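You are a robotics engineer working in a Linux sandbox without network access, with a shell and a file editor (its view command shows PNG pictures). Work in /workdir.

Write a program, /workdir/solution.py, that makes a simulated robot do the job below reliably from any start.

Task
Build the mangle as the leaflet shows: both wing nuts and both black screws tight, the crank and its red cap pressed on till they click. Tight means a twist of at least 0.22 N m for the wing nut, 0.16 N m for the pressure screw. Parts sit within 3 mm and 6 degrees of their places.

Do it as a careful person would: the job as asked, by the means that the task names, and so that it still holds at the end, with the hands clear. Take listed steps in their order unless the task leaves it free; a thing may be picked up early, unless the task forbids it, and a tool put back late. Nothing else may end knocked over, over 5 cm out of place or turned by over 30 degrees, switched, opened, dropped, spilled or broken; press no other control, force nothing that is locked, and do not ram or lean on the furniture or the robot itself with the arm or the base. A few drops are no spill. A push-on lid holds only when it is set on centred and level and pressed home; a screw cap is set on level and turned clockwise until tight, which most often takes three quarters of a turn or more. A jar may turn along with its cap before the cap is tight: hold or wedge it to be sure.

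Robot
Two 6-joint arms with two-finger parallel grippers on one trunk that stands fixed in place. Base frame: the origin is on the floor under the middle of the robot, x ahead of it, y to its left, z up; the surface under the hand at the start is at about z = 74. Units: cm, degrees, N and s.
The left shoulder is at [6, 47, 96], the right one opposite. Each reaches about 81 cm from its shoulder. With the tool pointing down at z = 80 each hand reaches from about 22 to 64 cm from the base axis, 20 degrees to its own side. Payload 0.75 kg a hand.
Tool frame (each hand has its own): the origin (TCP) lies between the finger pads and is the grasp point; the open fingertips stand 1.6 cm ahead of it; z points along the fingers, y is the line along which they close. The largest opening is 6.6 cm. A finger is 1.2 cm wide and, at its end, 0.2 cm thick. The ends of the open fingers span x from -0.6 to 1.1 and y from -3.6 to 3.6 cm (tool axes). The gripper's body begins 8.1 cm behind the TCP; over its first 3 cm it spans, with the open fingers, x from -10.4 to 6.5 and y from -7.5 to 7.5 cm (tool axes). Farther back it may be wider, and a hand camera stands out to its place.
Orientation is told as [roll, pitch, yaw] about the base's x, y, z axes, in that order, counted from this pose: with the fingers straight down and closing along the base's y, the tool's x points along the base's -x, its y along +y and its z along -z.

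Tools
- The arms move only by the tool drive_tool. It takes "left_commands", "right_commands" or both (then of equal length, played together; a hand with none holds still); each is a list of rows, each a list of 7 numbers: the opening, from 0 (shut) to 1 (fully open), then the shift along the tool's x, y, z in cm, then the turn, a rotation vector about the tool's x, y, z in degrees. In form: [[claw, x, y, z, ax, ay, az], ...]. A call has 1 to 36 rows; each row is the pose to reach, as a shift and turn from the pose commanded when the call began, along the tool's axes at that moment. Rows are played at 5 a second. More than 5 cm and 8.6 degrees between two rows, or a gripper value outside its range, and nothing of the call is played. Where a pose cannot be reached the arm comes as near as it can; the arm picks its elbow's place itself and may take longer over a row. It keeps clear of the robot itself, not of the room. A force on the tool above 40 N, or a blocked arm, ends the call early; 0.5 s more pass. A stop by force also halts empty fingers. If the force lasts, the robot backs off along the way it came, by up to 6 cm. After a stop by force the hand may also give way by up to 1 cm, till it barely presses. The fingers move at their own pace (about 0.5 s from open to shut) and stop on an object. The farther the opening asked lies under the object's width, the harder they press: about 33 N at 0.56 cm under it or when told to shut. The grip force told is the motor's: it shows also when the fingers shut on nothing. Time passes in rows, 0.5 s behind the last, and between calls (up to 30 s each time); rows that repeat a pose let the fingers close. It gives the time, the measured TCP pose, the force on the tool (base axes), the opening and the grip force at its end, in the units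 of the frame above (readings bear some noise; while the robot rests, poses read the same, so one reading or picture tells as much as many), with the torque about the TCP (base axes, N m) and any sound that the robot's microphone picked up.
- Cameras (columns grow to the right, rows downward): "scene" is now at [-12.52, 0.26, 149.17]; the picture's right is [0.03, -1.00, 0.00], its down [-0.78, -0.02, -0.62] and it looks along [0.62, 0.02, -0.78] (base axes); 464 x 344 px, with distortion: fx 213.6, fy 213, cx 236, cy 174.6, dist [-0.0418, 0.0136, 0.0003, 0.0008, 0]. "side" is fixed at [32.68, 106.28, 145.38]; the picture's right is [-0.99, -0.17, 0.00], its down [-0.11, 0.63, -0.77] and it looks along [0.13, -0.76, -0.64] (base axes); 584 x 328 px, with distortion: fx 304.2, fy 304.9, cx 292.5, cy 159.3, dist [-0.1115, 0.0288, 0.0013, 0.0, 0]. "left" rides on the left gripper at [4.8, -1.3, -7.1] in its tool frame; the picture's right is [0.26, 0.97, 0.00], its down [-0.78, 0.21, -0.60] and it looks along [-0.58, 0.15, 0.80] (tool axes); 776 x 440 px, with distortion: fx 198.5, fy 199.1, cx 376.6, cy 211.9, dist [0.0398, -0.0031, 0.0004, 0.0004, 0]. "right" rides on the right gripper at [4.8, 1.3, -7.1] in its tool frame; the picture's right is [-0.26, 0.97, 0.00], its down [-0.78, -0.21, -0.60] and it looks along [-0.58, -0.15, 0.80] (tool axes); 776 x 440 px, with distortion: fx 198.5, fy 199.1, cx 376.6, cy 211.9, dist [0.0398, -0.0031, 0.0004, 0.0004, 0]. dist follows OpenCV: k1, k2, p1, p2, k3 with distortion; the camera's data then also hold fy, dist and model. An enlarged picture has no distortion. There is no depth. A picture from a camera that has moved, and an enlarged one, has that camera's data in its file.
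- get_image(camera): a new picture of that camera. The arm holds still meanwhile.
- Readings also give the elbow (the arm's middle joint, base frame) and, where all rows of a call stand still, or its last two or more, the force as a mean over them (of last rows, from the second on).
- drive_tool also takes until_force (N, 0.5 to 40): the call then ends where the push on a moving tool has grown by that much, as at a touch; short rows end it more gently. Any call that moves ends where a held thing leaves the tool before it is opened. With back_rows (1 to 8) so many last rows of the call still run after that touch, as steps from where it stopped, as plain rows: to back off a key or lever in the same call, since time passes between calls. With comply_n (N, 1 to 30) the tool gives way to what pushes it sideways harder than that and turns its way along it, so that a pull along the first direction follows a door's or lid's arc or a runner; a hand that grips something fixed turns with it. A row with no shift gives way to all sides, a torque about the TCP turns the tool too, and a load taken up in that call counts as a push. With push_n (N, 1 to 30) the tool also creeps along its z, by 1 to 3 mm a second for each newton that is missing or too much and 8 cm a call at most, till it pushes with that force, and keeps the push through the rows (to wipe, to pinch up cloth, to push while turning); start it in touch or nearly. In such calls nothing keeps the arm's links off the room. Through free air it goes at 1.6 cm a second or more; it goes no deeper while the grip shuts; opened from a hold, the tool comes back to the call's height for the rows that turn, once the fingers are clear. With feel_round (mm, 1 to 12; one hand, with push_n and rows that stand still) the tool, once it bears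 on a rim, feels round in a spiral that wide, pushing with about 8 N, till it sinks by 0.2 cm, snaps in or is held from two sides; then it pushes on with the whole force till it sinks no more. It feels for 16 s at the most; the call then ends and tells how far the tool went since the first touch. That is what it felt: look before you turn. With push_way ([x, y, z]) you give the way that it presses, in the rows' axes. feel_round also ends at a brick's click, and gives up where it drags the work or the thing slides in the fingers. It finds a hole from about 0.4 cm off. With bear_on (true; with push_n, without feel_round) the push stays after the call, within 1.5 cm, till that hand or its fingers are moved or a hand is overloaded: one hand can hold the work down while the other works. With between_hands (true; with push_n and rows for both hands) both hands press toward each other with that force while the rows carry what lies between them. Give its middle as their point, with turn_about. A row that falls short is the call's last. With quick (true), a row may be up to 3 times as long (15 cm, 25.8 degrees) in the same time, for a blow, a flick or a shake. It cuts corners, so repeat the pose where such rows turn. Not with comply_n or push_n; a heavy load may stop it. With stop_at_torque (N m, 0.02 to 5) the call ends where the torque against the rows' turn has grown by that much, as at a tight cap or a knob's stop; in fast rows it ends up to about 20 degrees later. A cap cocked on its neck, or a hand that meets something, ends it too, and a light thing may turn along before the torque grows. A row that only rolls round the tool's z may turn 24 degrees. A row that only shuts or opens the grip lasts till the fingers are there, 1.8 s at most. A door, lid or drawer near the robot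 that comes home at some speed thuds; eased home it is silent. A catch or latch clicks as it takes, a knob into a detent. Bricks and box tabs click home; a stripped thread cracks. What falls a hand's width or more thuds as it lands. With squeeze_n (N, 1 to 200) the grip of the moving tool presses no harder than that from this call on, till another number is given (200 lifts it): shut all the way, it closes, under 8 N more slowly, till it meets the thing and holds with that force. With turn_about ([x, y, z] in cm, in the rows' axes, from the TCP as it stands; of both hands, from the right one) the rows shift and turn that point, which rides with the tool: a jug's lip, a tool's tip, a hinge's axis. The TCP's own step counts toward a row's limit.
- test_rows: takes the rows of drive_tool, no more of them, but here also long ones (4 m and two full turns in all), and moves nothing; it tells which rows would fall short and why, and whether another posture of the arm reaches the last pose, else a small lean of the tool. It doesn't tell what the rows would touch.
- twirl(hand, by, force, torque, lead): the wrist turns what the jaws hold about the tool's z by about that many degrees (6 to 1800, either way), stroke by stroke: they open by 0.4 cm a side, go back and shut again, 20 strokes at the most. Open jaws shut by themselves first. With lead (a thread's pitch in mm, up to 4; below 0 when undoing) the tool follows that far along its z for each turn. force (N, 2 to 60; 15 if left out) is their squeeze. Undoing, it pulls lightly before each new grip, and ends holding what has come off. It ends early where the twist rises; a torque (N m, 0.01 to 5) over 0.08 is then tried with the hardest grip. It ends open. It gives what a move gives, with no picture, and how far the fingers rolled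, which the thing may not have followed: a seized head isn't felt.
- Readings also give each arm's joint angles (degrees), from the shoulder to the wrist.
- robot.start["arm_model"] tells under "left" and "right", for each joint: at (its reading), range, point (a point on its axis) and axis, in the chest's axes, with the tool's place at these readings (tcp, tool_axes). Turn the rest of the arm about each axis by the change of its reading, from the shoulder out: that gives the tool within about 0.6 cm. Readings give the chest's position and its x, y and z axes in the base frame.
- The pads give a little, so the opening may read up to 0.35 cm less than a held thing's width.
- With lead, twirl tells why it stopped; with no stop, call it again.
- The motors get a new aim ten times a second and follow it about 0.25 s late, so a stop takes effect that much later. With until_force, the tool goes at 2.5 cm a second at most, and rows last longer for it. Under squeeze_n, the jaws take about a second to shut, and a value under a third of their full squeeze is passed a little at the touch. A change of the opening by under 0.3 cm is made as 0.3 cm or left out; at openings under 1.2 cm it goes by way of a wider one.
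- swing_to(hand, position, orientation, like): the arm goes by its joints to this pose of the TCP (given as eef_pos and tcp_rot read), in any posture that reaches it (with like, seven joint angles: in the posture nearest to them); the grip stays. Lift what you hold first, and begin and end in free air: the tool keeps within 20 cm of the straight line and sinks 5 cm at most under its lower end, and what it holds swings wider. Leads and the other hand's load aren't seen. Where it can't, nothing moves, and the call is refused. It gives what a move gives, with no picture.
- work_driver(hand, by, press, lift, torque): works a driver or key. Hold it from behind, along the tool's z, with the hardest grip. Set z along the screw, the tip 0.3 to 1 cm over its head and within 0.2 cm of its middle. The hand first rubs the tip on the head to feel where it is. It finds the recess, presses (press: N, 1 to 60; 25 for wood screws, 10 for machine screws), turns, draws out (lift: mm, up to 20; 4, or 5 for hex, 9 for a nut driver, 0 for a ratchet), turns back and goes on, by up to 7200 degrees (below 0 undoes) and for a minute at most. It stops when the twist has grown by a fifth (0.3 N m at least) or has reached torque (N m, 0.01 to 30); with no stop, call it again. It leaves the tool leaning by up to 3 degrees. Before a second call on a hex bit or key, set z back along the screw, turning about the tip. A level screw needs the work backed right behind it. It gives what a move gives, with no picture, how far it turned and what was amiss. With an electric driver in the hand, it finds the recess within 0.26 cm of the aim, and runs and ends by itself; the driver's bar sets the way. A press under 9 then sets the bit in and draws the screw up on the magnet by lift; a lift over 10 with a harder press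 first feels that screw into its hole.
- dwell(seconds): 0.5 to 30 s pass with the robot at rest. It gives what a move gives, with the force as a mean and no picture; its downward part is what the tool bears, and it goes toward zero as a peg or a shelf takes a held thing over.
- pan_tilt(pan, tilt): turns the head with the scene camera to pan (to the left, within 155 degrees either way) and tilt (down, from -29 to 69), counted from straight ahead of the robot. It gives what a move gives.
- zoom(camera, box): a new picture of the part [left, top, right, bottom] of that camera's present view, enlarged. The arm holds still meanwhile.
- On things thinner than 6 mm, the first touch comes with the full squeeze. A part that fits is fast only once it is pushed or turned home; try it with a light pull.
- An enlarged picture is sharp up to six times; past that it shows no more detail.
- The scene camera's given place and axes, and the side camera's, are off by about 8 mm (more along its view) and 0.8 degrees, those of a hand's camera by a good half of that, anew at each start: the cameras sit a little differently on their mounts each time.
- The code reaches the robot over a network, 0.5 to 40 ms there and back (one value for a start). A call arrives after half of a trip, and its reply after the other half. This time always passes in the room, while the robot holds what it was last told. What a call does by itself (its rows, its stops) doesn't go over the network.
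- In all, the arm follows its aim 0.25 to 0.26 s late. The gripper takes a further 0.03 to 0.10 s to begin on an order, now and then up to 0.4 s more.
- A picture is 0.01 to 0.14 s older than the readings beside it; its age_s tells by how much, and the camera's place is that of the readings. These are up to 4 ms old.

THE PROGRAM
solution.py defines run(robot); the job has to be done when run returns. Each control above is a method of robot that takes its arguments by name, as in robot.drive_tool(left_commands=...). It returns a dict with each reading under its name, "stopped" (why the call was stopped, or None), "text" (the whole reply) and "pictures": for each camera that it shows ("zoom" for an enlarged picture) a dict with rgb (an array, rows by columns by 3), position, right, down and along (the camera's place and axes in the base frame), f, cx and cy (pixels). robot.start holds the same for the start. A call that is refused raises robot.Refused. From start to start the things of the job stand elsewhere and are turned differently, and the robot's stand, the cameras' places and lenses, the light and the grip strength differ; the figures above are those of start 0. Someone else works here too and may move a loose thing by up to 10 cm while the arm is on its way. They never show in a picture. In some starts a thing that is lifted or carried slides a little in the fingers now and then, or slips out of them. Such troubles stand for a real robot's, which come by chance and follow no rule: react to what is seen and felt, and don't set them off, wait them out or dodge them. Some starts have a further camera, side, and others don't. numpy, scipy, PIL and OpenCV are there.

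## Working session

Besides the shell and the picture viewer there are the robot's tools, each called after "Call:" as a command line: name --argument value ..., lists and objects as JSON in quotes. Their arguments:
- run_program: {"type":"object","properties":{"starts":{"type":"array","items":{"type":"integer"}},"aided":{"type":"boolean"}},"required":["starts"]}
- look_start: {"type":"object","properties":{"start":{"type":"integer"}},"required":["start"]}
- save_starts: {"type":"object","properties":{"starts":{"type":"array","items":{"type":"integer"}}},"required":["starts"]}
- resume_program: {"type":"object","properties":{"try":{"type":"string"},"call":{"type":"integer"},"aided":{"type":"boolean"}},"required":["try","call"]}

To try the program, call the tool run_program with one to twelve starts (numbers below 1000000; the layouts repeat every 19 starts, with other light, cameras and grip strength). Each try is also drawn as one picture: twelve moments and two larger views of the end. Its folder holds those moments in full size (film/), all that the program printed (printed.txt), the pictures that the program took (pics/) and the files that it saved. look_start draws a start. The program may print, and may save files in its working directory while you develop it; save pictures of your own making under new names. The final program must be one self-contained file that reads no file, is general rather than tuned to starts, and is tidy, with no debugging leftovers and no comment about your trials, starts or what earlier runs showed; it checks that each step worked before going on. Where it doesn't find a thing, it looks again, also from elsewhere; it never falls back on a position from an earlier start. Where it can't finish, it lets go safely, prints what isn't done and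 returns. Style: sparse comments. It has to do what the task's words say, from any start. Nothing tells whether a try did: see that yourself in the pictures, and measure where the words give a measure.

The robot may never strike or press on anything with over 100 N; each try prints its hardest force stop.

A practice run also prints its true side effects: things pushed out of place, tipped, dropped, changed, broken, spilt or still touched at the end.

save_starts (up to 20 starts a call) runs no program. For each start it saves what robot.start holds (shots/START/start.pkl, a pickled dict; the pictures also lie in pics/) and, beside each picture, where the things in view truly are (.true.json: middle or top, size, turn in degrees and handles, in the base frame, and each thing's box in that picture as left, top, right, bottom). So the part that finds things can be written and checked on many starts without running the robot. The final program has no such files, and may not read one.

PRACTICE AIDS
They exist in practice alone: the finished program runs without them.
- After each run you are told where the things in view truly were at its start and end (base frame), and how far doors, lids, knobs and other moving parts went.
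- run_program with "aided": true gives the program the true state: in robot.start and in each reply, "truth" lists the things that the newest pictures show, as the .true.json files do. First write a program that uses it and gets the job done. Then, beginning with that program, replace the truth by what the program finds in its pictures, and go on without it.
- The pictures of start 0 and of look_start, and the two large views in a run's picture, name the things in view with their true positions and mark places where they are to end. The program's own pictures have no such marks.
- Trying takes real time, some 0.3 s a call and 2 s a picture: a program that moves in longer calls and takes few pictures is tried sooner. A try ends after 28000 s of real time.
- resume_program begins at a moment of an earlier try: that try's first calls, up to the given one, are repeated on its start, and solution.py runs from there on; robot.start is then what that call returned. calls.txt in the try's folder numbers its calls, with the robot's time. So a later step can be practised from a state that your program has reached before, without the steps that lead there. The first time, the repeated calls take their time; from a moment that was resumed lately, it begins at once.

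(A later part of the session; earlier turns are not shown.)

```bash
cd /workdir/dev; cat hands.py
```

```text
from arm import *

# ---------------------------------------------------------------- finding, taking and setting down

ROUND = [(0, 0, yaw) for yaw in range(0, 360, 20)]
ACROSS_X, ACROSS_Y = [(0, 0, 90), (0, 0, -90)], [(0, 0, 0), (0, 0, 180)]

# squeeze, height of the fingertips, and the places and bearings of the grasps
HOLDS = {
    'pan': (40, 0.6, [(0, y, yaw) for yaw in (0, 180) for y in (-4.85, 4.85)]),
    'brass bearing': (20, 0.9, ACROSS_X),
    'red bearing': (20, 1.1, ACROSS_X),
    'drive roller': (40, -1.0, ACROSS_Y),
    'blue roller': (40, -1.0, ACROSS_Y),
    'spring': (15, 1.3, ROUND),
    'button': (20, 0.55, ROUND),
    'top bar': (40, 0.3, ACROSS_Y),
    'wing nut': (25, 0.3, ACROSS_Y),
    'screw': (25, KNOB_Z + 0.05, [(0, 0, yaw) for yaw in range(0, 360, 60)]),
    'block': (40, 1.4, ACROSS_Y),
    'board': (40, 0.15, [(0, 1.1, 0), (0, 1.1, 180)]),
    'crank': (40, 0.35, [(0, 0, 180)]),
    'cap': (40, 0.25, ROUND),
}
FLANGES = [(k * 0.985, 0, yaw) for k in (1, -1) for yaw in (0, 180)]
MORE_HOLDS = {
    'pan': [(x, k * 4.85, yaw) for x in (-4, 4) for k in (1, -1) for yaw in (0, 180)]
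    + [(k * 8.35, 0, yaw) for k in (1, -1) for yaw in (90, -90)],
    'brass bearing': FLANGES, 'red bearing': FLANGES, 'wing nut': [(0, 0, yaw) for yaw in (25, -25, 155, -155, 90, -90)],
    'crank': [(0, 0, 0)], 'board': [(x, 1.1, yaw) for x in (-2.5, 2.5) for yaw in (0, 180)],
}
LEANS = (0, 12, 24, 35, 45, -12, -24, -35, -45)
FITTING_LEANS = {'pan': (15,), 'drive roller': (15,), 'blue roller': (15,), 'crank': (-20, -30), 'cap': (-20, -30)}
PADS = shift(PAD_X, 0, TIP - 0.6)
IN_SLOTS = ('brass bearing', 'red bearing', 'spring', 'button')


def span(name, G):
    """How wide a thing is between the pads."""
    return {'pan': 0.3, 'top bar': 2.6, 'screw': 3.15, 'crank': 2.3}.get(name) or np.ptp(KINDS[name].shape.vertices @ G[:3, 1])


def least_span(name, G):
    """A thing that is gripped askew turns to suit the pads."""
    return min(span(name, G @ turn(0, 0, a)) for a in range(-45, 46, 15))


def grasp(x, y, tip, yaw, lean=0.0, pad=PAD_X):
    """The tool's pose, in a thing's frame, with the fingertips at a height."""
    return upright(x, y, tip + 0.6, yaw, lean) @ shift(-pad, 0, 0.6 - TIP)


def grasps(name):
    """The grasps for fitting a thing."""
    _, tip, places = HOLDS[name]
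    leans = (0, 12, 24) if name in IN_SLOTS else FITTING_LEANS.get(name, (0,))
    found = [grasp(x, y, tip + 0.004 * abs(lean) * (tip < 1.5 and KINDS[name].size < 6), yaw, lean,
                   0.0 if name in ('wing nut', 'screw') else PAD_X) for lean in leans for x, y, yaw in places]
    return [turn(roll, 0, 0) @ G for roll in (0, 12, -12, 24, -24, 34, -34) for G in found] if 'roller' in name else found


def shifting_grasps(name, T, lean):
    """The grasps on a thing, however it lies, that lean so far from the vertical."""
    _, tip, places = HOLDS[name]
    found = []
    for x, y, yaw in places + MORE_HOLDS.get(name, []):
        P = upright(x, y, tip + 0.6, yaw)
        up = (T @ P)[2]
        if abs(up[1]) < 0.45:
            P = P @ turn(0, math.degrees(math.atan2(-up[0], -up[2])) - lean, 0)
            found.append(pose(T[2, :3] * (0.004 * abs(lean) + max(TABLE + 0.85 - up[3], 0))) @ P @ shift(-PAD_X, 0, 0.6 - TIP))
    return found


def rough_grasps(name, T, lean):
    """Grasps on a small thing from all sides, whether or not they meet its faces; the first closes square to its axis."""
    x, y, z = apply(T, (4.76, 0, 4.6) if name == 'crank' else (0, 0, HOLDS[name][1] + 0.6))
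    found = [inv(T) @ grasp(x, y, max(z - 0.6, TABLE + 0.25) + 0.004 * abs(lean), yaw_of(T[:, 2:]) + yaw, lean)
             for yaw in range(0, 360, 15) if KINDS[name].size < 6]
    return [G for G in found if span(name, G) < OPEN - 1 and all(
        finger.distance(apply(inv(P), KINDS[name].cloud)).min() > 0.15 for finger, P in fingers(G, span(name, G) + 0.9))]


def standing(kind, rest, G):
    """The turn about its own axis with which a thing in a grasp can be set down in a pose of rest, or None."""
    spins = range(0, 360, kind.period) if kind.period else (0, 90 - yaw_of(G[:, 1:]), 270 - yaw_of(G[:, 1:]))
    ups = ((S, kind.rests[rest][2] @ S @ G) for S in (turn(0, 0, spin) for spin in spins))
    return next((S for S, up in ups if abs(up[1]) < 0.15 and up[2] < -0.6), None)


def turning_grasps(name, T, rests):
    """The grasps with which a thing can be turned far, from how it lies into one of some poses of rest."""
    return [G for make in (shifting_grasps, rough_grasps) for lean in (45, -45) if rests for G in make(name, T, lean)
            if any(standing(KINDS[name], rest, G) is not None for rest in rests)]


def backed(T, distance):
    return T @ shift(0, 0, -distance)


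class Hands:
    def __init__(self, robot):
        self.robot, self.world = robot, World()
        self.left, self.right = (Arm(robot, side, self.world) for side in ('left', 'right'))
        self.busy, self.scene_tint = None, None
        self.unrest, self.dice = 0.0, np.random.default_rng(0)

    def use(self, arm):
        """Gives one arm the room above the table."""
        if self.busy not in (None, arm):
            self.stand_aside(self.busy)
        self.busy = arm

    def stand_aside(self, arm, far=False):
        k = 1 if arm is self.left else -1
        arm.travel(upright(15, k * 78, 108, k * 70) if far else upright(35, k * 43, 104))
        self.busy = None

    def overview(self):
        """The whole table as the scene camera sees it, with both arms out of its way."""
        for arm in sorted((self.left, self.right), key=lambda a: a is not self.busy):
            self.stand_aside(arm, far=True)
        self.robot.pan_tilt(pan=14, tilt=52)
        whole = View(self.robot.get_image(camera='scene')['pictures']['scene'])
        tiles = []
        for near, far in ((21, 50), (45, 78)):
            for y in range(-38, 90, 30):
                uv = whole.project(apply(inv(whole.told), box(near, far, y - 18, y + 18, TABLE, TABLE + 2)))
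                window = np.r_[np.maximum(uv.min(0), 0), np.minimum(uv.max(0), (whole.w, whole.h))]
                if (window[2:] - window[:2]).min() > 25:
                    tiles.append(View(self.robot.zoom(camera='scene', box=[int(v) for v in window])['pictures']['zoom']))
        if self.scene_tint is None:
            self.scene_tint = table_tint(whole, whole.told)
        view = View(stitch(whole, tiles), self.scene_tint)
        return Sight(view, self.world.head, whole.told, inv(whole.told) @ view.told)

    def survey(self):
        world, whole = self.world, self.overview()
        world.outline_table(whole)
        world.take_stock(whole, LARGE)
        if not world.all('frame'):
            raise Trouble('the frame is not to be seen')
        world.calibrate()
        world.outline_leaflet(whole)
        world.take_stock(whole, SMALL)
        world.calibrate()
        self.log('survey', whole, world.things)  #DBG
        middle = apply(world.frame.T, (0, 0, 6))
        small = np.mean([t.T[:3, 3] for t in world.things if t.kind.size < 6] or [middle], axis=0)
        for arm, aims in ((self.right, (0.6 * middle + 0.4 * small, small, 0.3 * middle + 0.7 * small)),
                          (self.left, (middle + (0, 12, 0), middle, middle))):
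            best = 0.0
            for aim, roll, lean in zip(aims, (0, 70, -70), (35, 15, 45)):
                self.face(arm, aim, 30, lean, roll)
                sight = arm.look()
                fit = find_mount(sight.view, inv(arm.told_mount), arm.opening)
                if fit.score > best:
                    best, arm.mount = fit.score, inv(fit.T)
                if arm.tint is None:
                    arm.tint = table_tint(sight.view, sight.camera)
                sight.view.balance(arm.tint)
                sight.lens, sight.screens = arm.mount, fingers(inv(arm.mount), arm.opening)
                self.register(sight, world.things)
                world.take_stock(sight, middle=aim, half=22)
                self.log(f'calibrate {arm.side} mount {fit.score:.2f} {np.round(arm.errors, 1)}', sight, world.things)  #DBG
        world.outline_table(whole)
        world.outline_leaflet(whole)

    def face(self, arm, point, distance, lean=30, roll=0, bearing=None):
        """Points the hand's camera at a place, from as near to the asked side as the arm can."""
        self.use(arm)
        if bearing is None:
            bearing = math.degrees(math.atan2(*(point - arm.chain.base)[1::-1]))
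        cloud = self.world.cloud(arm=arm)
        for more, farther in ((m, f) for f in (0, 6, 12, 20) for m in (0, 10, 20, 30)):
            T = upright(*point, bearing, min(lean + more, 60)) @ turn(0, 0, roll) @ shift(-2.5, 0, 7 - distance - farther)
            if arm.solve(T, slack=2) is not None and arm.room(T, cloud, OPEN, arm.load()).min() > 3:
                return arm.travel(T, OPEN)
        raise Trouble('no place to look from')

    def register(self, sight, things):
        """Fits the things on the table that are well in view, the largest first, and learns from them."""
        for thing in sorted((t for t in things if t.mark and t.name != 'rack'), key=lambda t: -len(t.kind.cloud)):
            X = inv(sight.camera) @ thing.T
            if X[2, 3] < 3 or sight.view.f[0] * thing.kind.size / np.linalg.norm(X[:3, 3]) < 11:
                continue
            prior = self.world.leeway(sight, X, 0.25, 1.5)
            radius = 3 * math.sqrt(np.linalg.inv(prior).diagonal()[:3].max())
            if radius > 0.5 * thing.kind.size + 0.6:
                continue
            fit = self.world.track(sight, thing, prior, radius)
            if fit.score > 0.33 and fit.count > 60:
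                self.world.note(sight, thing, fit)
                if radius > 1.5:
                    self.world.calibrate()
        self.world.calibrate()

    def sight_of(self, arm, thing, margin):
        return arm.look(apply(thing.T, thing.shape.middle), 0.5 * np.linalg.norm(thing.kind.high - thing.kind.low) + margin)

    def spot(self, arm, thing, reach=1.6, turned=None):
        """Finds a thing on the table exactly, from where the hand is. False if it is not near its place."""
        kind = thing.kind
        sight = self.sight_of(arm, thing, reach + 1)
        step = 12 if kind.size < 6 else 4
        count = round((turned or step) / step)
        yaws, rest = step * np.arange(-count, count + 1), pose(thing.T[2, 3] * EZ, thing.T[:3, :3])
        own = [t for t in self.world.things if t is thing or t.within(thing) and thing.name != 'frame']
        score, fit = self.world.find(sight, kind, apply(thing.T, thing.shape.middle), reach, own, yaws, rest)
        if score < 0.3:
            self.log(f'spot weak {score:.2f}')  #DBG
            fit = self.world.polish(sight, kind, thing.T, self.world.screens(sight, own))
        self.log(f'spot {thing.name} {score:.2f} edges {fit.score:.2f}', sight, [thing], fit)  #DBG
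        expected = gap(sight.camera @ fit.T, thing.T)[0] < 0.6
        if score < 0.45 and (fit.score < (0.27 if expected else 0.4) or fit.count < 60):
            return False
        self.adopt(sight, thing, fit)
        return True

    def locate(self, arm, guesses=()):
        """Finds the frame exactly from where the hand is, at its known place or near one of some guesses."""
        world, frame, sight = self.world, self.world.frame, arm.look()
        tries = []
        for mark in [frame.mark] + [Mark(F) for F in guesses]:
            frame.mark = mark
            X = inv(sight.camera) @ frame.T
            prior = world.leeway(sight, X, 0.5, 2.0) if guesses else 2 * world.leeway(sight, X, 0.12, 0.4)
            tries.append((world.track(sight, frame, prior, 0.8 if guesses else 0.4), mark))
        fit, frame.mark = max(tries, key=lambda t: t[0].score)
        before = arm.T  #DBG
        if fit.score > 0.37 and fit.count > 300 or fit.score > 0.52 and fit.count > 200:
            self.adopt(sight, frame, fit)
        elif guesses or fit.score < 0.22 and fit.count > 150:
            self.log(f'locate failed {fit.score:.2f} n {fit.count}', sight, [frame], fit)  #DBG
            raise Lost(frame)
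        else:
            self.recall(arm)
        self.log(f'locate {fit.score:.2f} n {fit.count} fix {untwist(inv(before) @ arm.T)}', sight, [frame], fit)  #DBG
        return sight

    def recall(self, arm):
        """Takes the arm's true pose from its sighting of the frame in the most similar posture."""
        frame = self.world.frame
        known = [(q, X) for rig, q, X, _, _, mark in self.world.sightings if rig is arm and mark is frame.mark]
        q, X = min(known, key=lambda k: np.abs(k[0] - arm.q).max(), default=(arm.q + 99, None))
        if np.abs(q - arm.q).max() < 25:
            arm.fix = frame.T @ inv(arm.forward(q) @ X)

    def inspect(self, arm, thing, guesses=()):
        """Finds how a thing sits in the frame: near its known place, or near one of some guesses. Gives the score."""
        self.locate(arm)
        known = thing.seat
        sight = self.sight_of(arm, thing, 1.0 + max([gap(known, T)[0] + 1 for T in guesses], default=0))
        tries = []
        for thing.seat in [known, *guesses]:
            A = carry(pose(R=(inv(thing.T) @ self.world.frame.T)[:3, :3]))
            play = np.array([0.15, 0.15, 0.3, 2.0, 2.0, 1.5]) * (1 if thing.seat is known else 3)
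            tries.append(self.world.track(sight, thing, np.linalg.inv(A @ np.diag(play) ** 2 @ A.T), 3 * play[0]))
        fit = max(tries, key=lambda f: f.score * min(f.count / 60, 1) + 0.08 * (f is tries[0]))
        seat, thing.seat = inv(thing.host.T) @ sight.camera @ fit.T, known
        self.log(f'inspect {thing.name} {fit.score:.2f} n {fit.count} off {(seat - thing.seat)[:3, 3]} {rotvec(seat @ inv(thing.seat))} of {np.array([f.score for f in tries])}', sight, [thing], fit)  #DBG
        if fit.score > 0.3:
            thing.seat = seat
        return fit.score

    def adopt(self, sight, thing, fit):
        """Takes a fit as a thing's place on the table, and as the arm's true pose hereabouts."""
        seen = sight.camera @ fit.T
        if not thing.kind.period:
            spin = turn(0, 0, yaw_of(inv(seen) @ thing.T))
            fit.T, seen = fit.T @ spin, seen @ spin
        d, w = gap(thing.T, levelled(seen, thing.T))
        if thing.mark is None or d > 0.35 or w * thing.kind.size > 15 or not self.world.sighted(thing.mark):
            thing.lay(levelled(seen, thing.T))
        self.world.note(sight, thing, fit)
        self.world.calibrate(1)
        sight.rig.fix = thing.T @ inv(sight.camera @ fit.T) @ sight.rig.fix

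    def rate(self, arm, T, cloud, opening, load=(), hover=6.0, slack=1.0):
        """How good a pose is to go down to: None if it is out of reach or too close to other things."""
        if arm.spare(T) < slack:
            return None
        qs = [arm.solve(P, slack=slack) for P in (T, backed(T, hover))]
        if any(q is None or abs(q[4]) < 12 or abs(q[3]) > 125 for q in qs):
< truncated lines 285-349 >
...       low, size = np.array([10, -70]), np.array([320, 720])
        taken = np.ones(size, bool)
        cells = np.round((points[:, :2] - low) * 4).astype(int)
        taken[tuple(cells[((cells >= 0) & (cells < size)).all(1)].T)] = False
        grid = np.moveaxis(np.mgrid[:size[0], :size[1]], 0, 2).reshape(-1, 2) / 4 + low
        free = np.minimum(ndimage.distance_transform_edt(taken) / 4, self.world.inland(grid).reshape(size) + 0.7)
        return lambda p: free[tuple(np.moveaxis(np.clip(np.round((p[..., :2] - low) * 4).astype(int), 0, size - 1), -1, 0))]

    def fitter(self, thing):
        """The arm that puts a thing in."""
        return self.right if thing.name in ('crank', 'cap') else self.left

    def free_places(self, thing, rest, avoid=None, leftward=0.0):
        """Poses on the table where a thing would lie clear of all others, and how handy they are for its fitter."""
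        kind, cloud = thing.kind, self.world.cloud(self.world.parts_of(thing))
        free = self.free_map(cloud if avoid is None else np.vstack([cloud, avoid]))
        tall = cloud[cloud[:, 2] > TABLE + 8]
        grid = np.mgrid[22:64:1.5, -36:96:1.5].reshape(2, -1).T
        spare = 60.0 - np.linalg.norm(grid - self.fitter(thing).chain.base[:2], axis=1)
        apart = cKDTree(tall[:, :2]).query(grid)[0]
        merit = (0.6 * np.minimum(spare - 0.3 * kind.size, 3.5) + 0.4 * np.minimum(apart, 11) + leftward * np.minimum(grid[:, 1], 70)
                 - 0.02 * np.linalg.norm(grid - thing.T[:2, 3], axis=1) - 0.2 * np.maximum(spare - 32, 0))
        poses, merits = [], []
        for yaw in range(0, 360, 30 if kind.size < 6 else 15):
            lying = turn(0, 0, yaw) @ kind.rests[rest]
            outline = apply(lying, kind.cloud)[:, :2]
            outline = outline[np.unique(np.round(outline / 0.8), axis=0, return_index=True)[1]]
            room = free(grid[:, None] + outline).min(1)
            poses.append(np.tile(lying, ((room > 1.8).sum(), 1, 1)))
            poses[-1][:, :2, 3] = grid[room > 1.8]
            merits.append((merit + 0.7 * np.minimum(room, 4))[room > 1.8])
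        return np.vstack(poses), np.concatenate(merits)

    def plan_shift(self, thing, usable, **wishes):
        """Chooses an arm, a grasp and a place for a thing, with the thing as near to upright as can be.
        The place is a usable one, or one where it can be turned further, or else one from which its fitter can go on."""
        kind, upright_now = thing.kind, thing.T[2, 2] > 0.99
        for makers in ([shifting_grasps], [rough_grasps]) if upright_now else ([shifting_grasps, rough_grasps],):
            every = [(value - 3 * (span(thing.name, G) - least_span(thing.name, G)) - (make is rough_grasps), arm, G, opening)
                     for make in makers for lean in LEANS for candidates in [make(thing.name, thing.T, lean)]
                     for arm in (self.left, self.right)
                     for value, G, opening in self.options(arm, thing, candidates)[:5 if upright_now else None]]
            for rest in sorted(kind.on_table, key=lambda n: -kind.rests[n][2, 2]):
                fair = [(*way, S) for way in every for S in [standing(kind, rest, way[2])] if S is not None]
                plan = fair and self.match_place(thing, fair, *self.free_places(thing, rest, **wishes), usable)
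                if plan:
                    return plan
        raise Trouble(f'no way to move the {thing.name}')

    def match_place(self, thing, ways, places, merits, usable):
        cloud = self.world.cloud(self.world.parts_of(thing))
        values = np.full((len(ways), len(places) + 1), -np.inf)
        for row, (value, arm, G, _, S) in zip(values[:, :-1], ways):
            tools = places @ (S @ G)
            spare = arm.chain.upper + arm.chain.fore - np.linalg.norm(tools[:, :3] @ (0, 0, -arm.chain.hand, 1) - arm.chain.base, axis=1)
            aim = np.einsum('ij,ij->i', tools[:, :2, 0], places[:, :2, 3] - arm.chain.base[:2]) / (81 - spare)
            row[spare > 1.3] = (0.6 * value + merits + 0.4 * np.minimum(spare, 4) - 0.5 * aim)[spare > 1.3]
        for test in (lambda place: usable(place) or self.can_turn(thing, place),
                     lambda place: self.can_shift(thing, [self.fitter(thing)], place)):
            left = values.copy()
            for _ in range(200):
                i, j = np.unravel_index(left.argmax(), left.shape)
                if np.isinf(left[i, j]):
                    break
                _, arm, G, opening, S = ways[i]
                near = np.abs(places[:, :2, 3] - places[j, :2, 3]).max(1) < 2
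                same = near & (np.abs(places[:, :3, :3] - places[j, :3, :3]).max((1, 2)) < 0.15)
                if self.rate(arm, places[j] @ S @ G, cloud, opening, hover=4.0) is None:
                    left[i, :-1][same] = -np.inf
                elif test(places[j]):
                    return arm, G, opening, places[j] @ S
                else:
                    left[:, :-1][:, same if thing.kind.period or abs(places[j, 2, 2]) < 0.99 else near] = -np.inf
        return None

    def can_turn(self, thing, place):
        """Whether a thing that lay at a place could be taken so as to be set down more upright."""
        least = max(place[2, 2] + 0.1, 0.99 if place[2, 2] > -0.15 else -0.1)
        candidates = turning_grasps(thing.name, place, [n for n in thing.kind.on_table if thing.kind.rests[n][2, 2] > least])
        return any(value > -2 for arm in (self.left, self.right) for value, _, _ in self.options(arm, thing, candidates, place))

    def can_shift(self, thing, arms=None, place=None):
        T = thing.T if place is None else place
        return any(self.options(arm, thing, shifting_grasps(thing.name, T, lean), T, True)
                   for lean in LEANS for arm in arms or (self.left, self.right))

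    def landing(self, arm, thing, place, cloud, opening):
        """The tool's pose for setting a thing down; one that has turned far in the pads rights itself on the table."""
        poses = (place @ blend(inv(thing.seat), thing.grasp, share) for share in (0, 0.5, 1))
        return next((T for T in poses if self.rate(arm, T, cloud, opening, hover=4.0, slack=0.5) is not None), None)

    def set_down(self, arm, thing, place, opening):
        """Sets a held thing on the table."""
        cloud = self.world.cloud(self.world.parts_of(thing))
        for look in (True, False):
            T = self.landing(arm, thing, place, cloud, opening)
            if T is None:
                return False
            droop = max(np.min(apply(place, thing.shape.vertices)[:, 2]) - np.min(apply(T @ thing.seat, thing.shape.vertices)[:, 2]), 0)
            if look:
                arm.travel(self.above(arm, T, 3.5 + droop))
                self.holds(arm, thing)
        arm.line(raised(T, 0.7 + droop))
        arm.line(raised(T, -0.1), 0.3)
        arm.settle(raised(T, -0.1), 0.2, tries=1)
        seen = arm.T @ inv(T) @ place
        arm.grip(opening)
        thing.lay(levelled(seen, place))
        arm.line(backed(arm.T, 4.0))
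        return True

    def put_back(self, arm, thing):
        """Sets a held thing down to take it anew: a roller where it lay, a screw on its side, others at a free place."""
        cloud = self.world.cloud(self.world.parts_of(thing))
        opening = min(span(thing.name, thing.grasp) + 0.9, OPEN)
        places = [thing.source] if 'roller' in thing.name and thing.source[2, 3] < TABLE + 3 else []
        for rest in thing.kind.on_table:
            found, merits = self.free_places(thing, rest)
            places += list(found[np.argsort(-merits)[:600]])
        tries = (place for place in places if self.landing(arm, thing, place, cloud, opening) is not None)
        if not any(self.set_down(arm, thing, place, opening) for place in islice(tries, 3)):
            raise Trouble(f'no place to set down the {thing.name}')

    def holds(self, arm, thing, sight=None):
        """Checks that a thing is still in the hand, and finds how it sits there."""
        if arm.opening < max(least_span(thing.name, inv(thing.seat)) - 0.6, 0.08):
            raise Lost
        sight, seat = sight or self.sight_of(arm, thing, 1.0), thing.seat
        A, along = carry(inv(seat)), 0.005 if thing.kind.size > 5 else 0.04
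        loose, tight = (np.linalg.inv(A @ np.diag(s) ** 2 @ A.T) for s in ([0.25, 0.04, 0.2, 1.0, 4.0, 1.0],
                                                                         [along, 0.03, 0.04, 0.4, 0.6, 0.4]))
        fit, slid = self.world.track(sight, thing, tight, 0.1), [self.world.track(sight, thing, loose, 0.35)]
        for tilt in (-45, -30, -15, 15, 30, 45) if max(fit.score, slid[0].score) < 0.33 else ():
            thing.seat = PADS @ turn(0, tilt, 0) @ inv(PADS) @ seat
            slid.append(self.world.track(sight, thing, loose, 0.5))
        slid, thing.seat = max(slid, key=lambda f: f.score * (f.count > 0.5 * fit.count)), seat
        self.log(f'holds {thing.name} {fit.score:.2f} {untwist(sight.lens @ fit.T @ inv(thing.seat))} {slid.score:.2f} {untwist(sight.lens @ slid.T @ inv(thing.seat))}', sight, [thing], slid if slid.score > fit.score + 0.06 else fit)  #DBG
        if slid.score > fit.score + (0.06 if thing.kind.size > 5 else 0.025):
            fit = slid
        if fit.score > 0.25:
            thing.seat = sight.lens @ fit.T

    def back_off(self):
        """Draws the working hand back after a stop."""
        arm = self.busy or self.left
        self.log('back off')  #DBG
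        with suppress(Bump, Lost, Trouble):
            if not arm.load() and arm.opening < 4:
                arm.grip(arm.opening + 1.0)
            straight = not arm.load() and arm.solve(backed(arm.T, 3), slack=0.4) is not None
            arm.line(backed(arm.T, 3) if straight else self.above(arm, arm.T, 3))

    def persist(self, thing, action, what):
        """Repeats an action till it works, with ever more varied plans, and looks for the thing whenever it is lost."""
        for attempt in range(8):
            self.unrest = 0.4 * max(attempt - 1, 0)
            try:
                if action():
                    self.unrest = 0.0
                    return
            except (Bump, Barred) as error:
                self.log(f'note {error!r}')  #DBG
                self.back_off()
            except Lost as lost:
                self.regain(lost.args[0] if lost.args else thing)
        raise Trouble(f'could not {what} the {thing.name}')

    def shift_thing(self, thing, usable, **wishes):
        """Moves a thing to another place on the table; where it may not have come to lie as planned, looks at it."""
        def action():
            if isinstance(thing.host, Arm):
                self.put_back(thing.host, thing)
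            arm, G, opening, place = self.plan_shift(thing, usable, **wishes)
            self.log(f'shift {thing.name} by {arm.side} to {np.round(place[:2, 3])} {yaw_of(place):.0f} lean {angle((thing.T @ G)[:3, 2], -EZ):.0f} tilt {angle(thing.T[:3, 2], EZ):.0f} to {angle(place[:3, 2], EZ):.0f} span {least_span(thing.name, G):.1f} {span(thing.name, G):.1f}')  #DBG
            sure = min(thing.T[2, 2], place[2, 2]) > 0.99 and least_span(thing.name, G) > span(thing.name, G) - 0.2
            if not (self.take(arm, thing, G, opening) and self.set_down(arm, thing, place, opening)):
                return False
            if not sure and thing.kind.size < 6 and not self.examine(arm, thing):
                raise Lost
            return True
        self.persist(thing, action, 'move')

    def bring(self, thing, wanted):
        """Shifts a thing till its fitter can take it with one of the wanted grasps; gives those it can."""
        for _ in range(8):
            found = self.options(self.fitter(thing), thing, wanted)
            if found:
                return found
            self.shift_thing(thing, lambda place: self.options(self.fitter(thing), thing, wanted, place, True))
        raise Trouble(f'the {thing.name} could not be brought within reach')

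    def examine(self, arm, thing):
        """Finds how a thing lies near its known place, from above and from the side that the frame leaves free."""
        world, middle, sights = self.world, apply(thing.T, thing.shape.middle), []
        toward = world.frame.T[:3, 3] - middle
        free = math.degrees(math.atan2(*toward[1::-1])) if 1 < np.linalg.norm(toward[:2]) < 25 else None
        for views in ([(0, 0, None)], [(40, 0, free), (40, 90, None)]):
            for view in views:
                with suppress(Trouble):
                    self.face(arm, middle, 13 + thing.kind.size, *view)
                    sights.append(arm.look(middle, thing.kind.size + 4.5))
                    break
        score = world.search(sights, thing, middle, 2.5)
        for sight in sights:  #DBG
            self.log(f'search {thing.name} {score:.2f} {thing.T[:3, 3]} {thing.T[2, :3]} {world.values}', sight, [thing])  #DBG
        if score > 0.33 and thing.name != 'frame' and world.touches(thing, thing.T):
            world.find_perch(sights[0], thing)
            self.log(f'search perch {thing.T[:3, 3]} {thing.T[2, :3]}', sights[0], [thing])  #DBG
        return score > 0.33

    def recover(self, thing):
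        """Looks for a thing that has left the hand or its place: nearby, then all over the table."""
        world, arm = self.world, self.busy or self.left
        where = arm.trail if thing.carried_by(arm) else thing.T
        thing.lay(flat(*where[:2, 3], thing.kind.rests[0][2, 3], yaw_of(thing.T)))
        last = thing.T[:3, 3]
        self.log(f'recover {thing.name} near {last}')  #DBG
        if arm.opening < OPEN - 0.5:
            arm.grip(min(arm.opening + 1.0, OPEN))
        for look, roll in enumerate((0, 90, 0, -90, 45)):
            if look == 2 and world.search([self.overview()], thing, np.array([48.0, 22.0]), (26, 72)) < 0.3:
                continue
            place = thing.T[:3, 3] if look == 2 else last
            arm = min((self.left, self.right), key=lambda a: np.linalg.norm(place - a.chain.base) - 15 * (a is arm))
            self.face(arm, place, 16 + thing.kind.size + 2 * look, 15, roll)
            score = world.search([arm.look(place, 12 + thing.kind.size)], thing, place, 14)
            self.log(f'search {thing.name} {score:.2f} {thing.T[:3, 3]} {thing.T[2, :3]}')  #DBG
            if score > 0.27 and self.examine(arm, thing):
                return True
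        return False

    def regain(self, thing):
        arm, frame = self.busy or self.left, self.world.frame
        if thing.host is arm and thing.source[2, 3] > TABLE + 8 and gap(arm.trail @ thing.seat, thing.source)[0] < 5:
            thing.attach(frame, inv(frame.T) @ thing.source)
        if isinstance(thing.host, Thing) and thing.within(frame):
            self.back_off()
            if self.inspect(arm, thing) > 0.3:
                return
        if not self.recover(thing):
            raise Trouble(f'lost the {thing.name}')
```

```bash
cd /workdir/dev; sed -n 280,352p hands.py
```

```text
        """How good a pose is to go down to: None if it is out of reach or too close to other things."""
        if arm.spare(T) < slack:
            return None
        qs = [arm.solve(P, slack=slack) for P in (T, backed(T, hover))]
        if any(q is None or abs(q[4]) < 12 or abs(q[3]) > 125 for q in qs):
            return None
        room = np.min([arm.room(backed(T, d), cloud, opening, load) for d in (0, hover / 2, hover)], axis=0)
        if room[0] < 0.5 or room[1] < 0.2:
            return None
        return (min(room[0], 2.5) + 2 * min(room[1], 1.0) + 0.5 * min(arm.spare(T), 4) - angle(T[:3, 2], -EZ) / 15
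                - (abs(qs[0][5]) / 110) ** 2 + self.unrest * self.dice.normal())

    def options(self, arm, thing, candidates, place=None, first=False):
        """The grasps that can be made on a thing, the best first, each with the opening to come with."""
        cloud = self.world.cloud(self.world.parts_of(thing) if thing.name != 'block' else [thing])
        found = []
        for G in candidates:
            for extra in (1.8, 0.9):
                opening = min(span(thing.name, G) + extra, OPEN)
                value = self.rate(arm, (thing.T if place is None else place) @ G, cloud, opening)
                if value is not None:
                    found.append((value + extra, G, opening))
            if found and first:
                break
        return sorted(found, key=lambda f: -f[0])

    def take(self, arm, thing, G, opening):
        """Grips a thing and lifts it a little. False if it has to be planned anew."""
        self.use(arm)
        planned = thing.T @ G
        views = [backed(planned, h) @ shift(x, 0, 0) for h, x in ((11, 6), (8, 7), (10, 0), (8, 0)) if thing.kind.size > 5]
        cloud, wide = self.world.cloud(), max(opening, 4.6)
        arm.travel(next((P for P in views if arm.solve(P) is not None and arm.room(P, cloud, wide).min() > 1.5),
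                        backed(planned, 6)), wide)
        if not (self.inspect(arm, thing) > 0.3 if thing.within(self.world.frame) else self.spot(arm, thing)):
            raise Lost
        T = thing.T @ G
        if gap(T, planned)[0] > 1.5 or self.rate(arm, T, self.world.cloud([thing]), opening, slack=0.4) is None:
            return False
        arm.claw = opening / OPEN
        clear = min(TIP - apply(inv(G), thing.shape.vertices)[:, 2].min(), 2.0) + 0.5
        if views:
            arm.line(backed(T, 6))
        arm.line(backed(T, clear))
        arm.settle(backed(T, clear), 0.15, tries=2)
        arm.line(backed(T, 0.3), 0.6)
        arm.settle(T, 0.08, tries=3)
        arm.claw = 0.0
        arm.relax(0.6, squeeze_n=HOLDS[thing.name][0])
        self.log(f'take {thing.name} {arm.side} miss {np.round(untwist(inv(T) @ arm.T), 2)} opening {arm.opening} settle {arm.misses}')  #DBG
        if not max(least_span(thing.name, G) - 0.45, 0.08) < arm.opening < span(thing.name, G) + 0.45:
            arm.grip(opening)
            arm.line(backed(T, 6))
            return False
        seat = inv(G)
        seat[[0, 2], 3] += (inv(arm.T) @ T)[[0, 2], 3]
        thing.source, thing.grasp = thing.T, G
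        thing.attach(arm, seat)
        arm.line(self.above(arm, arm.T, 4.0))
        return True

    def above(self, arm, T, height):
        """A pose straight above another, or drawn in toward the shoulder where the reach ends."""
        inward = unit((arm.chain.base - T[:3, 3]) * (1, 1, 0))
        poses = (pose(inward * d + height * EZ) @ T for d in np.arange(0, 6, 0.5))
        return next((P for P in poses if arm.solve(P, slack=0.4, fixed=True) is not None), T)

    def free_map(self, points):
        """A function that gives the distance of places on the table from some points and from the edge."""
        low, size = np.array([10, -70]), np.array([320, 720])
        taken = np.ones(size, bool)
        cells = np.round((points[:, :2] - low) * 4).astype(int)
        taken[tuple(cells[((cells >= 0) & (cells < size)).all(1)].T)] = False
```

```bash
cd /workdir/dev; sed -n 1,330p job.py
```

```text
from walk import *

# ---------------------------------------------------------------- putting a thing in

SIDES = (-1, 1)
PRESS_Z, RED_Z, SPRING_Z, BUTTON_Z, BAR_TOP, COLLAR_X = 10.4, 10.04, 12.24, 14.38, POST_TOP + BAR, 12.23
SCREW_LOOSE, SCREW_TIGHT, PITCH = 16.5, 16.0, 0.125

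# stroke, opening between strokes, the twist that is tight, the turns till then, height of the fingertips
WINDINGS = {'wing nut': (180, 4.2, 0.22, 6.1, 0.5), 'screw': (240, 4.4, 0.16, 4.0, KNOB_Z + 0.1)}


@dataclass
class Seat:
    """Where a thing goes in the frame. Along the way out: where it can first catch, where it is clear of all, and
    how far it may fall. Across that way: the play to search in, and the points of the thing that have to be true.
    Where the thing would hide its seat, that is looked at from aside (toward the camera, back, up, and rolled)."""
    T: np.ndarray
    entry: float
    hover: float
    drop: float = 0.0
    play: tuple = (0.65, 0.65)
    points: tuple = ((0, 0, 0),)
    level: bool = False
    aside: tuple = None
    bite: float = 0.9


PAN_SEAT = Seat(shift(0, 0, FLOOR), 0.6, 3.0)


class Fitter(Walker):
    def loose(self, name):
        """The nearest thing of a kind that is not yet built in."""
        things = [t for t in self.world.all(name) if not t.within(self.world.frame)]
        if not things:
            raise Trouble(f'no {name} to be found')
        return min(things, key=lambda t: np.linalg.norm(t.T[:3, 3] - self.left.chain.base))

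    def axes(self, seat):
        """The two directions across a seat's way out, and that way itself, in the base frame."""
        return self.world.frame.T[:3, [1, 2, 0] if seat.level else [0, 1, 2]].T

    def hovering(self, goal, seat):
        (ahead, y, z, roll), R = seat.aside or (0, 0, 0, 0), self.world.frame.T[:3, :3]
        place = goal[:3, 3] + seat.hover * self.axes(seat)[2] + R @ (0, y, z)
        return pose(place, rot(roll * R[:, 0]) @ goal[:3, :3]) @ shift(ahead, 0, 0)

    def seatings(self, thing, seat):
        """The grasps with which a thing can be put in: value, grasp, the thing's turn on its seat, the height to let go at."""
        arm, frame, out = self.fitter(thing), self.world.frame, self.axes(seat)[2]
        cloud = self.world.cloud([thing])
        found, known = [], {}
        for G in grasps(thing.name):
            period, opening = thing.kind.period, min(span(thing.name, G) + 0.6, OPEN)
            spins = np.arange(0, 360, period) if period else np.array([0, 180]) - yaw_of(G[:, 1:])
            for spin in spins:
                goal = frame.T @ seat.T @ turn(0, 0, spin) @ G
                key = (np.round(goal, 2) + 0.0).tobytes()
                if key not in known:
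                    known[key] = None
                    qs = [arm.solve(T, slack=0.5) for T in (goal, self.hovering(goal, seat))]
                    if all(q is not None and abs(q[4]) > 12 for q in qs):
                        rooms = ((h, arm.room(raised(goal, h, out), cloud, opening)) for h in np.arange(0, seat.drop + 0.01, 0.2))
                        known[key] = next(((-0.6 * h + 0.3 * min(r[0], 1.5) - (qs[0][5] / 140) ** 2, h) for h, r in rooms
                                           if r[0] > 0.4 and r[1] > 0.08), None)
                if known[key]:
                    found.append((known[key][0], G, spin, known[key][1]))
        return found

    def fetch(self, thing, seat, rehearse=False):
        """Takes a thing in a way that suits its seat; gives the seat for this grasp, or None if the grasp failed."""
        arm, seatings = self.fitter(thing), self.seatings(thing, seat)
        if not seatings:
            raise Trouble(f'no way to put in the {thing.name}')
        best = max(s[0] for s in seatings)
        seatings = [s for s in seatings if s[0] > best - 2.0]
        takes = self.bring(thing, list({id(s[1]): s[1] for s in seatings}.values()))
        _, G, opening, spin, height = max(((value + s[0], G, opening, *s[2:]) for value, G, opening in takes
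                                           for s in seatings if s[1] is G), key=lambda option: option[0])
        seat = replace(seat, T=seat.T @ turn(0, 0, spin), drop=height)
        self.log(f'fetch {thing.name} lean {angle(G[:3, 2], -EZ):.0f} height {height:.1f}')  #DBG
        if rehearse:
            self.use(arm)
            arm.travel(self.hovering(self.world.frame.T @ seat.T @ G, seat), 4.0)
            self.locate(arm)
        return seat if self.take(arm, thing, G, opening) else None

    def aim(self, thing, T):
        """The tool's pose that has a held thing at a place in the frame."""
        return self.world.frame.T @ T @ inv(thing.seat)

    def sight_in(self, arm, thing):
        """Finds the frame and the held thing in the hand's pictures."""
        sight = self.recall(arm) if thing.name == 'pan' else self.locate(arm)
        self.holds(arm, thing, sight if thing.kind.size > 5 else None)

    def height(self, arm, goal, out=EZ):
        return (arm.T - goal)[:3, 3] @ out

    def work_in(self, arm, goal, seat):
        """Feeds a thing in by short steps, and rubs it round wherever it is held up. True once it is past its entry."""
        a, b, out = self.axes(seat)
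        sizes, aim = [1.0, 1.3], seat.entry - 0.3
        for _ in range(12):
            arm.line(raised(goal, aim, out), 0.25, False)
            height = self.height(arm, goal, out)
            self.log(f'  feed {aim - seat.entry:.2f} {self.axes(seat) @ (arm.T - raised(goal, seat.entry, out))[:3, 3]} {gap(arm.T, goal)[1]:.1f} f {self.axes(seat) @ arm.force}')  #DBG
            if height >= seat.entry - seat.bite and height > aim + (0.17 if arm.force @ out > 4 else 0.33):
                if not sizes:
                    return False
                size = sizes.pop(0)
                arm.rub(raised(goal, aim, out), size * seat.play[0] * a, size * seat.play[1] * b)
                height = self.height(arm, goal, out)
                self.log(f'  rubbed {self.axes(seat) @ (arm.T - raised(goal, seat.entry, out))[:3, 3]} {gap(arm.T, goal)[1]:.1f} f {self.axes(seat) @ arm.force}')  #DBG
            if height < seat.entry - seat.bite:
                return True
            aim = min(height, seat.entry + 0.1) - 0.4
        return False

    def find_shaft(self, arm):
        """Where the end of the drive roller's shaft is across the frame."""
        frame, roller, end = self.world.frame, self.world.all('drive roller')[0], (15.0, 0, 0)
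        sight = arm.look(apply(roller.T, end), 2.0)
        fit = self.world.track(sight, roller, spread(0.1, 0.15, 0.15, 0.02, 0.02, 0.02), 0.25)
        found = apply(inv(frame.T) @ sight.camera @ fit.T, end)
        self.log(f'shaft {fit.score:.2f} n {fit.count} {found}', sight, [roller], fit)  #DBG
        return found[1:] if fit.score > 0.3 else (0, DRIVE_Z)

    def suits(self, arm, thing, seat):
        """Whether a thing can be put in as it now sits in the hand."""
        if (gap(inv(thing.seat), thing.grasp) < np.array([0.5, 7])).all():
            return True
        goal, out = self.aim(thing, seat.T), self.axes(seat)[2]
        room = arm.room(raised(goal, seat.drop, out), self.world.cloud([thing]), min(arm.opening + 0.6, OPEN))
        return room[0] > 0.3 and room[1] > 0.03 and all(arm.solve(raised(goal, h, out), slack=0.4) is not None for h in (0, seat.hover))

    def thread(self, arm, thing, seat):
        """Brings a held thing to its seat, lines it up and works it in past its entry; gives the tool's goal or None."""
        out = self.axes(seat)[2]
        arm.travel(self.hovering(self.aim(thing, seat.T), seat))
        self.sight_in(arm, thing)
        if seat.level:
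            seat.T[1:3, 3] = self.find_shaft(arm)
        for attempt, hop in enumerate((0, 0.2, -0.2, 0.4, -0.4)):
            if not self.suits(arm, thing, seat):
                return None
            if seat.aside and not attempt:
                arm.line(raised(self.aim(thing, seat.T), seat.entry + 2.2, out))
            arm.line(raised(self.aim(thing, seat.T), seat.entry + 0.7, out), 1.0)
            (self.holds if seat.aside else self.sight_in)(arm, thing)
            goal = self.aim(thing, seat.T)
            goal = raised(goal, hop, np.cross(goal[:3, 1], out))
            arm.settle(raised(goal, seat.entry + 0.3, out), 0.07, apply(thing.seat, seat.points), 4, out)
            self.log(f'  settle {arm.misses}')  #DBG
            self.truth(arm, thing)  #DBG
            if self.work_in(arm, goal, seat):
                self.truth(arm, thing)  #DBG
                return goal
        arm.line(raised(goal, seat.entry + 1.5, out))
        return None

    def lower(self, arm, goal, end, out=EZ):
        """Moves the tool in to a distance from a goal, in stages, as long as nothing holds it up."""
        start = self.height(arm, goal, out)
        for height in np.linspace(start, end, math.ceil(max(start - end, 0) / 1.5) + 1)[1:]:
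            arm.line(raised(goal, height, out), 0.4, False)
            self.log(f'  lower {height:.2f} {self.world.frame.T[:3, :3].T @ (arm.T - raised(goal, height, out))[:3, 3]} f {arm.force}')  #DBG
            if self.height(arm, goal, out) > height + 0.6:
                break

    def release(self, arm, thing, T, lift=None):
        """Lets go of a thing that belongs at T in the frame, and draws the hand up or back."""
        arm.relax()
        arm.grip(min(span(thing.name, inv(thing.seat)) + 0.7, OPEN))
        thing.attach(self.world.frame, T)
        arm.line(backed(arm.T, 4) if lift is None else self.above(arm, arm.T, lift))

    def seated(self, arm, thing, seat, turns=(0,), within=0.65):
        """Checks in pictures that a thing sits at its seat; where it does not, finds how it lies."""
        T, out = thing.seat, EX if seat.level else EZ
        period = thing.kind.period if len(turns) > 1 else 0
        perches = [pose(h * out) @ T for h in np.linspace(0, seat.entry, 2 + int(seat.entry / 1.5))]
        for guesses in ([T @ turn(0, 0, a) for a in turns[1:]], [P @ turn(0, 0, a) for P in perches for a in turns]):
            score = self.inspect(arm, thing, guesses)
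            found = thing.seat @ turn(0, 0, yaw_of(inv(thing.seat) @ T) if period or not thing.kind.period else 0)
            off = np.abs(apply(found, thing.shape.vertices) - apply(T, thing.shape.vertices)).max()
            self.truth(arm, thing)  #DBG
            self.stack(arm)  #DBG
            self.log(f'seated {thing.name} {score:.2f} off {off:.2f}')  #DBG
            if score > (0.3 if len(guesses) >= len(turns) else 0.38) and off < within:
                thing.seat = pose(T[:3, 3], thing.seat[:3, :3]) if period else T
                return True
            if len(guesses) < len(turns):
                thing.seat = T
                if 'roller' in thing.name:
                    self.face(arm, thing.T[:3, 3], 26, 40, bearing=yaw_of(self.world.frame.T) + 90)
        if score > 0.3 or self.recover(thing):
            return False
        print(f'The {thing.name} is hard to see at its seat, and lies nowhere else.')
        thing.attach(self.world.frame, T)
        return True

    def fit(self, name, seat, finish, adjust=None):
        """Takes a thing of a kind, works it into its seat and finishes there; begins anew where a step fails."""
        thing, plan = self.loose(name), None
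        arm = self.fitter(thing)

        def action():
            nonlocal plan
            if plan is None or not thing.carried_by(arm):
                plan = self.fetch(thing, seat, seat.aside and name != 'cap')
                if plan is None:
                    return False
                plan = adjust(thing, plan) if adjust else plan
            goal = None
            try:
                goal = self.thread(arm, thing, plan)
            except Barred:
                pass
            except Lost as lost:
                if lost.args or gap(arm.trail @ thing.seat, self.world.frame.T @ plan.T)[0] > plan.entry + 1.5:
                    raise
                self.release(arm, thing, plan.T)
                return self.seated(arm, thing, plan) and finish == self.let_down
            if goal is None:
                self.put_back(arm, thing)
                return False
            return finish(arm, thing, plan, goal)
        self.persist(thing, action, 'put in')

    def let_down(self, arm, thing, seat, goal):
        self.lower(arm, goal, seat.drop or -0.1)
        if self.height(arm, goal) > seat.drop + 0.8:
            arm.line(raised(goal, seat.hover))
            return False
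        self.release(arm, thing, seat.T, max(seat.hover - seat.drop - 2, 3))
        if seat.aside:
            arm.line(self.hovering(goal, replace(seat, hover=seat.hover + 2)))
        return self.seated(arm, thing, seat)

    def press(self, arm, goal, out, most):
        """Pushes toward a goal, harder and harder, till it clicks."""
        with suppress(Bump):
            for force in range(6, most + 1, 3):
                if arm.clicks or self.height(arm, goal, out) < -0.7:
                    break
                arm.push(raised(goal, self.height(arm, goal, out) - 0.1, out), -out, force)
                self.log(f'  push {force} {self.world.frame.T[:3, :3].T @ (arm.T - goal)[:3, 3]} {gap(arm.T, goal)[1]:.1f} f {self.world.frame.T[:3, :3].T @ arm.force}')  #DBG
        arm.push(arm.T, -out, 0)

    def press_home(self, arm, thing, seat, goal):
        """Presses a thing on the shaft; where the pads would slip first, the fingertips press on its face."""
        out, arm.clicks = self.axes(seat)[2], 0
        face, narrow = (HUB, 1.7) if thing.name == 'crank' else (thing.kind.high[2], 0.0)
        tips = raised(goal, face - apply(inv(thing.seat), FINGERS[0].vertices)[:, 2].min(), out)
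        self.lower(arm, goal, 0.3, out)
        self.press(arm, goal, out, 18)
        self.release(arm, thing, seat.T)
        for _ in range(4):
            if not arm.clicks:
                arm.grip(narrow)
                arm.line(raised(tips, 1.2, out))
                arm.settle(raised(tips, 0.8, out), 0.1, tries=3, up=out)
                self.lower(arm, tips, 0.1, out)
                self.press(arm, tips, out, 39)
                arm.line(backed(arm.T, 3))
            if arm.clicks:
                return True
            if not self.seated(arm, thing, seat) and not thing.within(self.world.frame):
                return False
        raise Trouble(f'the {thing.name} does not click')

    def wind(self, thing, pads):
        """Turns a held nut or screw stroke by stroke; gives the turns made, and whether it has come tight."""
        arm, (stroke, wide, tight, expected, _), idle, turned = self.left, WINDINGS[thing.name], [], 0.0
        start = arm.chain.sign * arm.q[5]

        def done():
            return arm.chain.sign * arm.q[5] - start

        while turned < 360 * (expected + 2):
            if arm.roll(stroke - done(), stop_at_torque=0.45 * tight)['stopped']:
                arm.grip(0, 40)
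                for _ in range(12):
                    arm.send([arm.command @ turn(0, 0, 2.5)] * 2)
                    self.log(f'  step {done():.1f} {arm.moment[2] - np.median(idle or [0.08]):.2f} f {arm.force} o {arm.opening}')  #DBG
                    if arm.moment[2] - np.median(idle or [0.08]) > 1.4 * tight:
                        return (turned + done()) / 360, True
                if done() < stroke - 20:
                    continue
            else:
                idle = (idle + [arm.moment[2]])[:5]
            self.log(f'  stroke {turned + done():.0f} m {arm.moment[2]} f {arm.force} o {arm.opening} {arm.T[:3, 3] - pads(turned / 360)}')  #DBG
            back = stroke * round(done() / stroke)
            turned, start = turned + done(), start + done() - back
            if abs(arm.force[2]) > 4:
                arm.relax()
            arm.grip(wide)
            arm.roll(-back)
            goal = pose(pads(turned / 360), arm.T[:3, :3])
            if arm.miss(goal, [(0, 0, 0)]) > 0.2:
                arm.settle(goal, 0.15, tries=2)
            arm.grip(0, 15)
        return turned / 360, False

    def tighten(self, thing, foot):
        """Winds a nut or a screw down to a place. Unless it comes tight after the due turns, a picture has to show it there."""
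        arm, frame, total = self.left, self.world.frame, 0.0
        stroke, wide, _, expected, tip = WINDINGS[thing.name]

        def pads(turns):
            return apply(frame.T, foot + (0, 0, tip + TIP + PITCH * max(expected - total - turns, 0) * (thing.name == 'screw')))

        def action():
            nonlocal total
            if not thing.within(frame) and not thing.carried_by(arm):
                raise Trouble(f'the {thing.name} has come off')
            if not thing.carried_by(arm):
                self.use(arm)
                T = self.rolled(pose(pads(0), DOWN), -stroke / 2)
                T = turn(0, 0, -wrap(yaw_of(T[:, 1:]) - yaw_of(thing.T[:, 1:]), thing.kind.period) * (thing.name != 'screw')) @ T
                arm.travel(backed(pose(pads(0), T[:3, :3]), 5), wide + 0.2)
                self.locate(arm)
                T = pose(pads(0), T[:3, :3])
                arm.line(backed(T, 1.5))
                arm.settle(T, 0.1, tries=3)
                arm.grip(0, 15)
                arm.line(raised(arm.T, -0.2))
            thing.attach(frame, flat(*foot, yaw_of(inv(frame.T) @ thing.T)))
```

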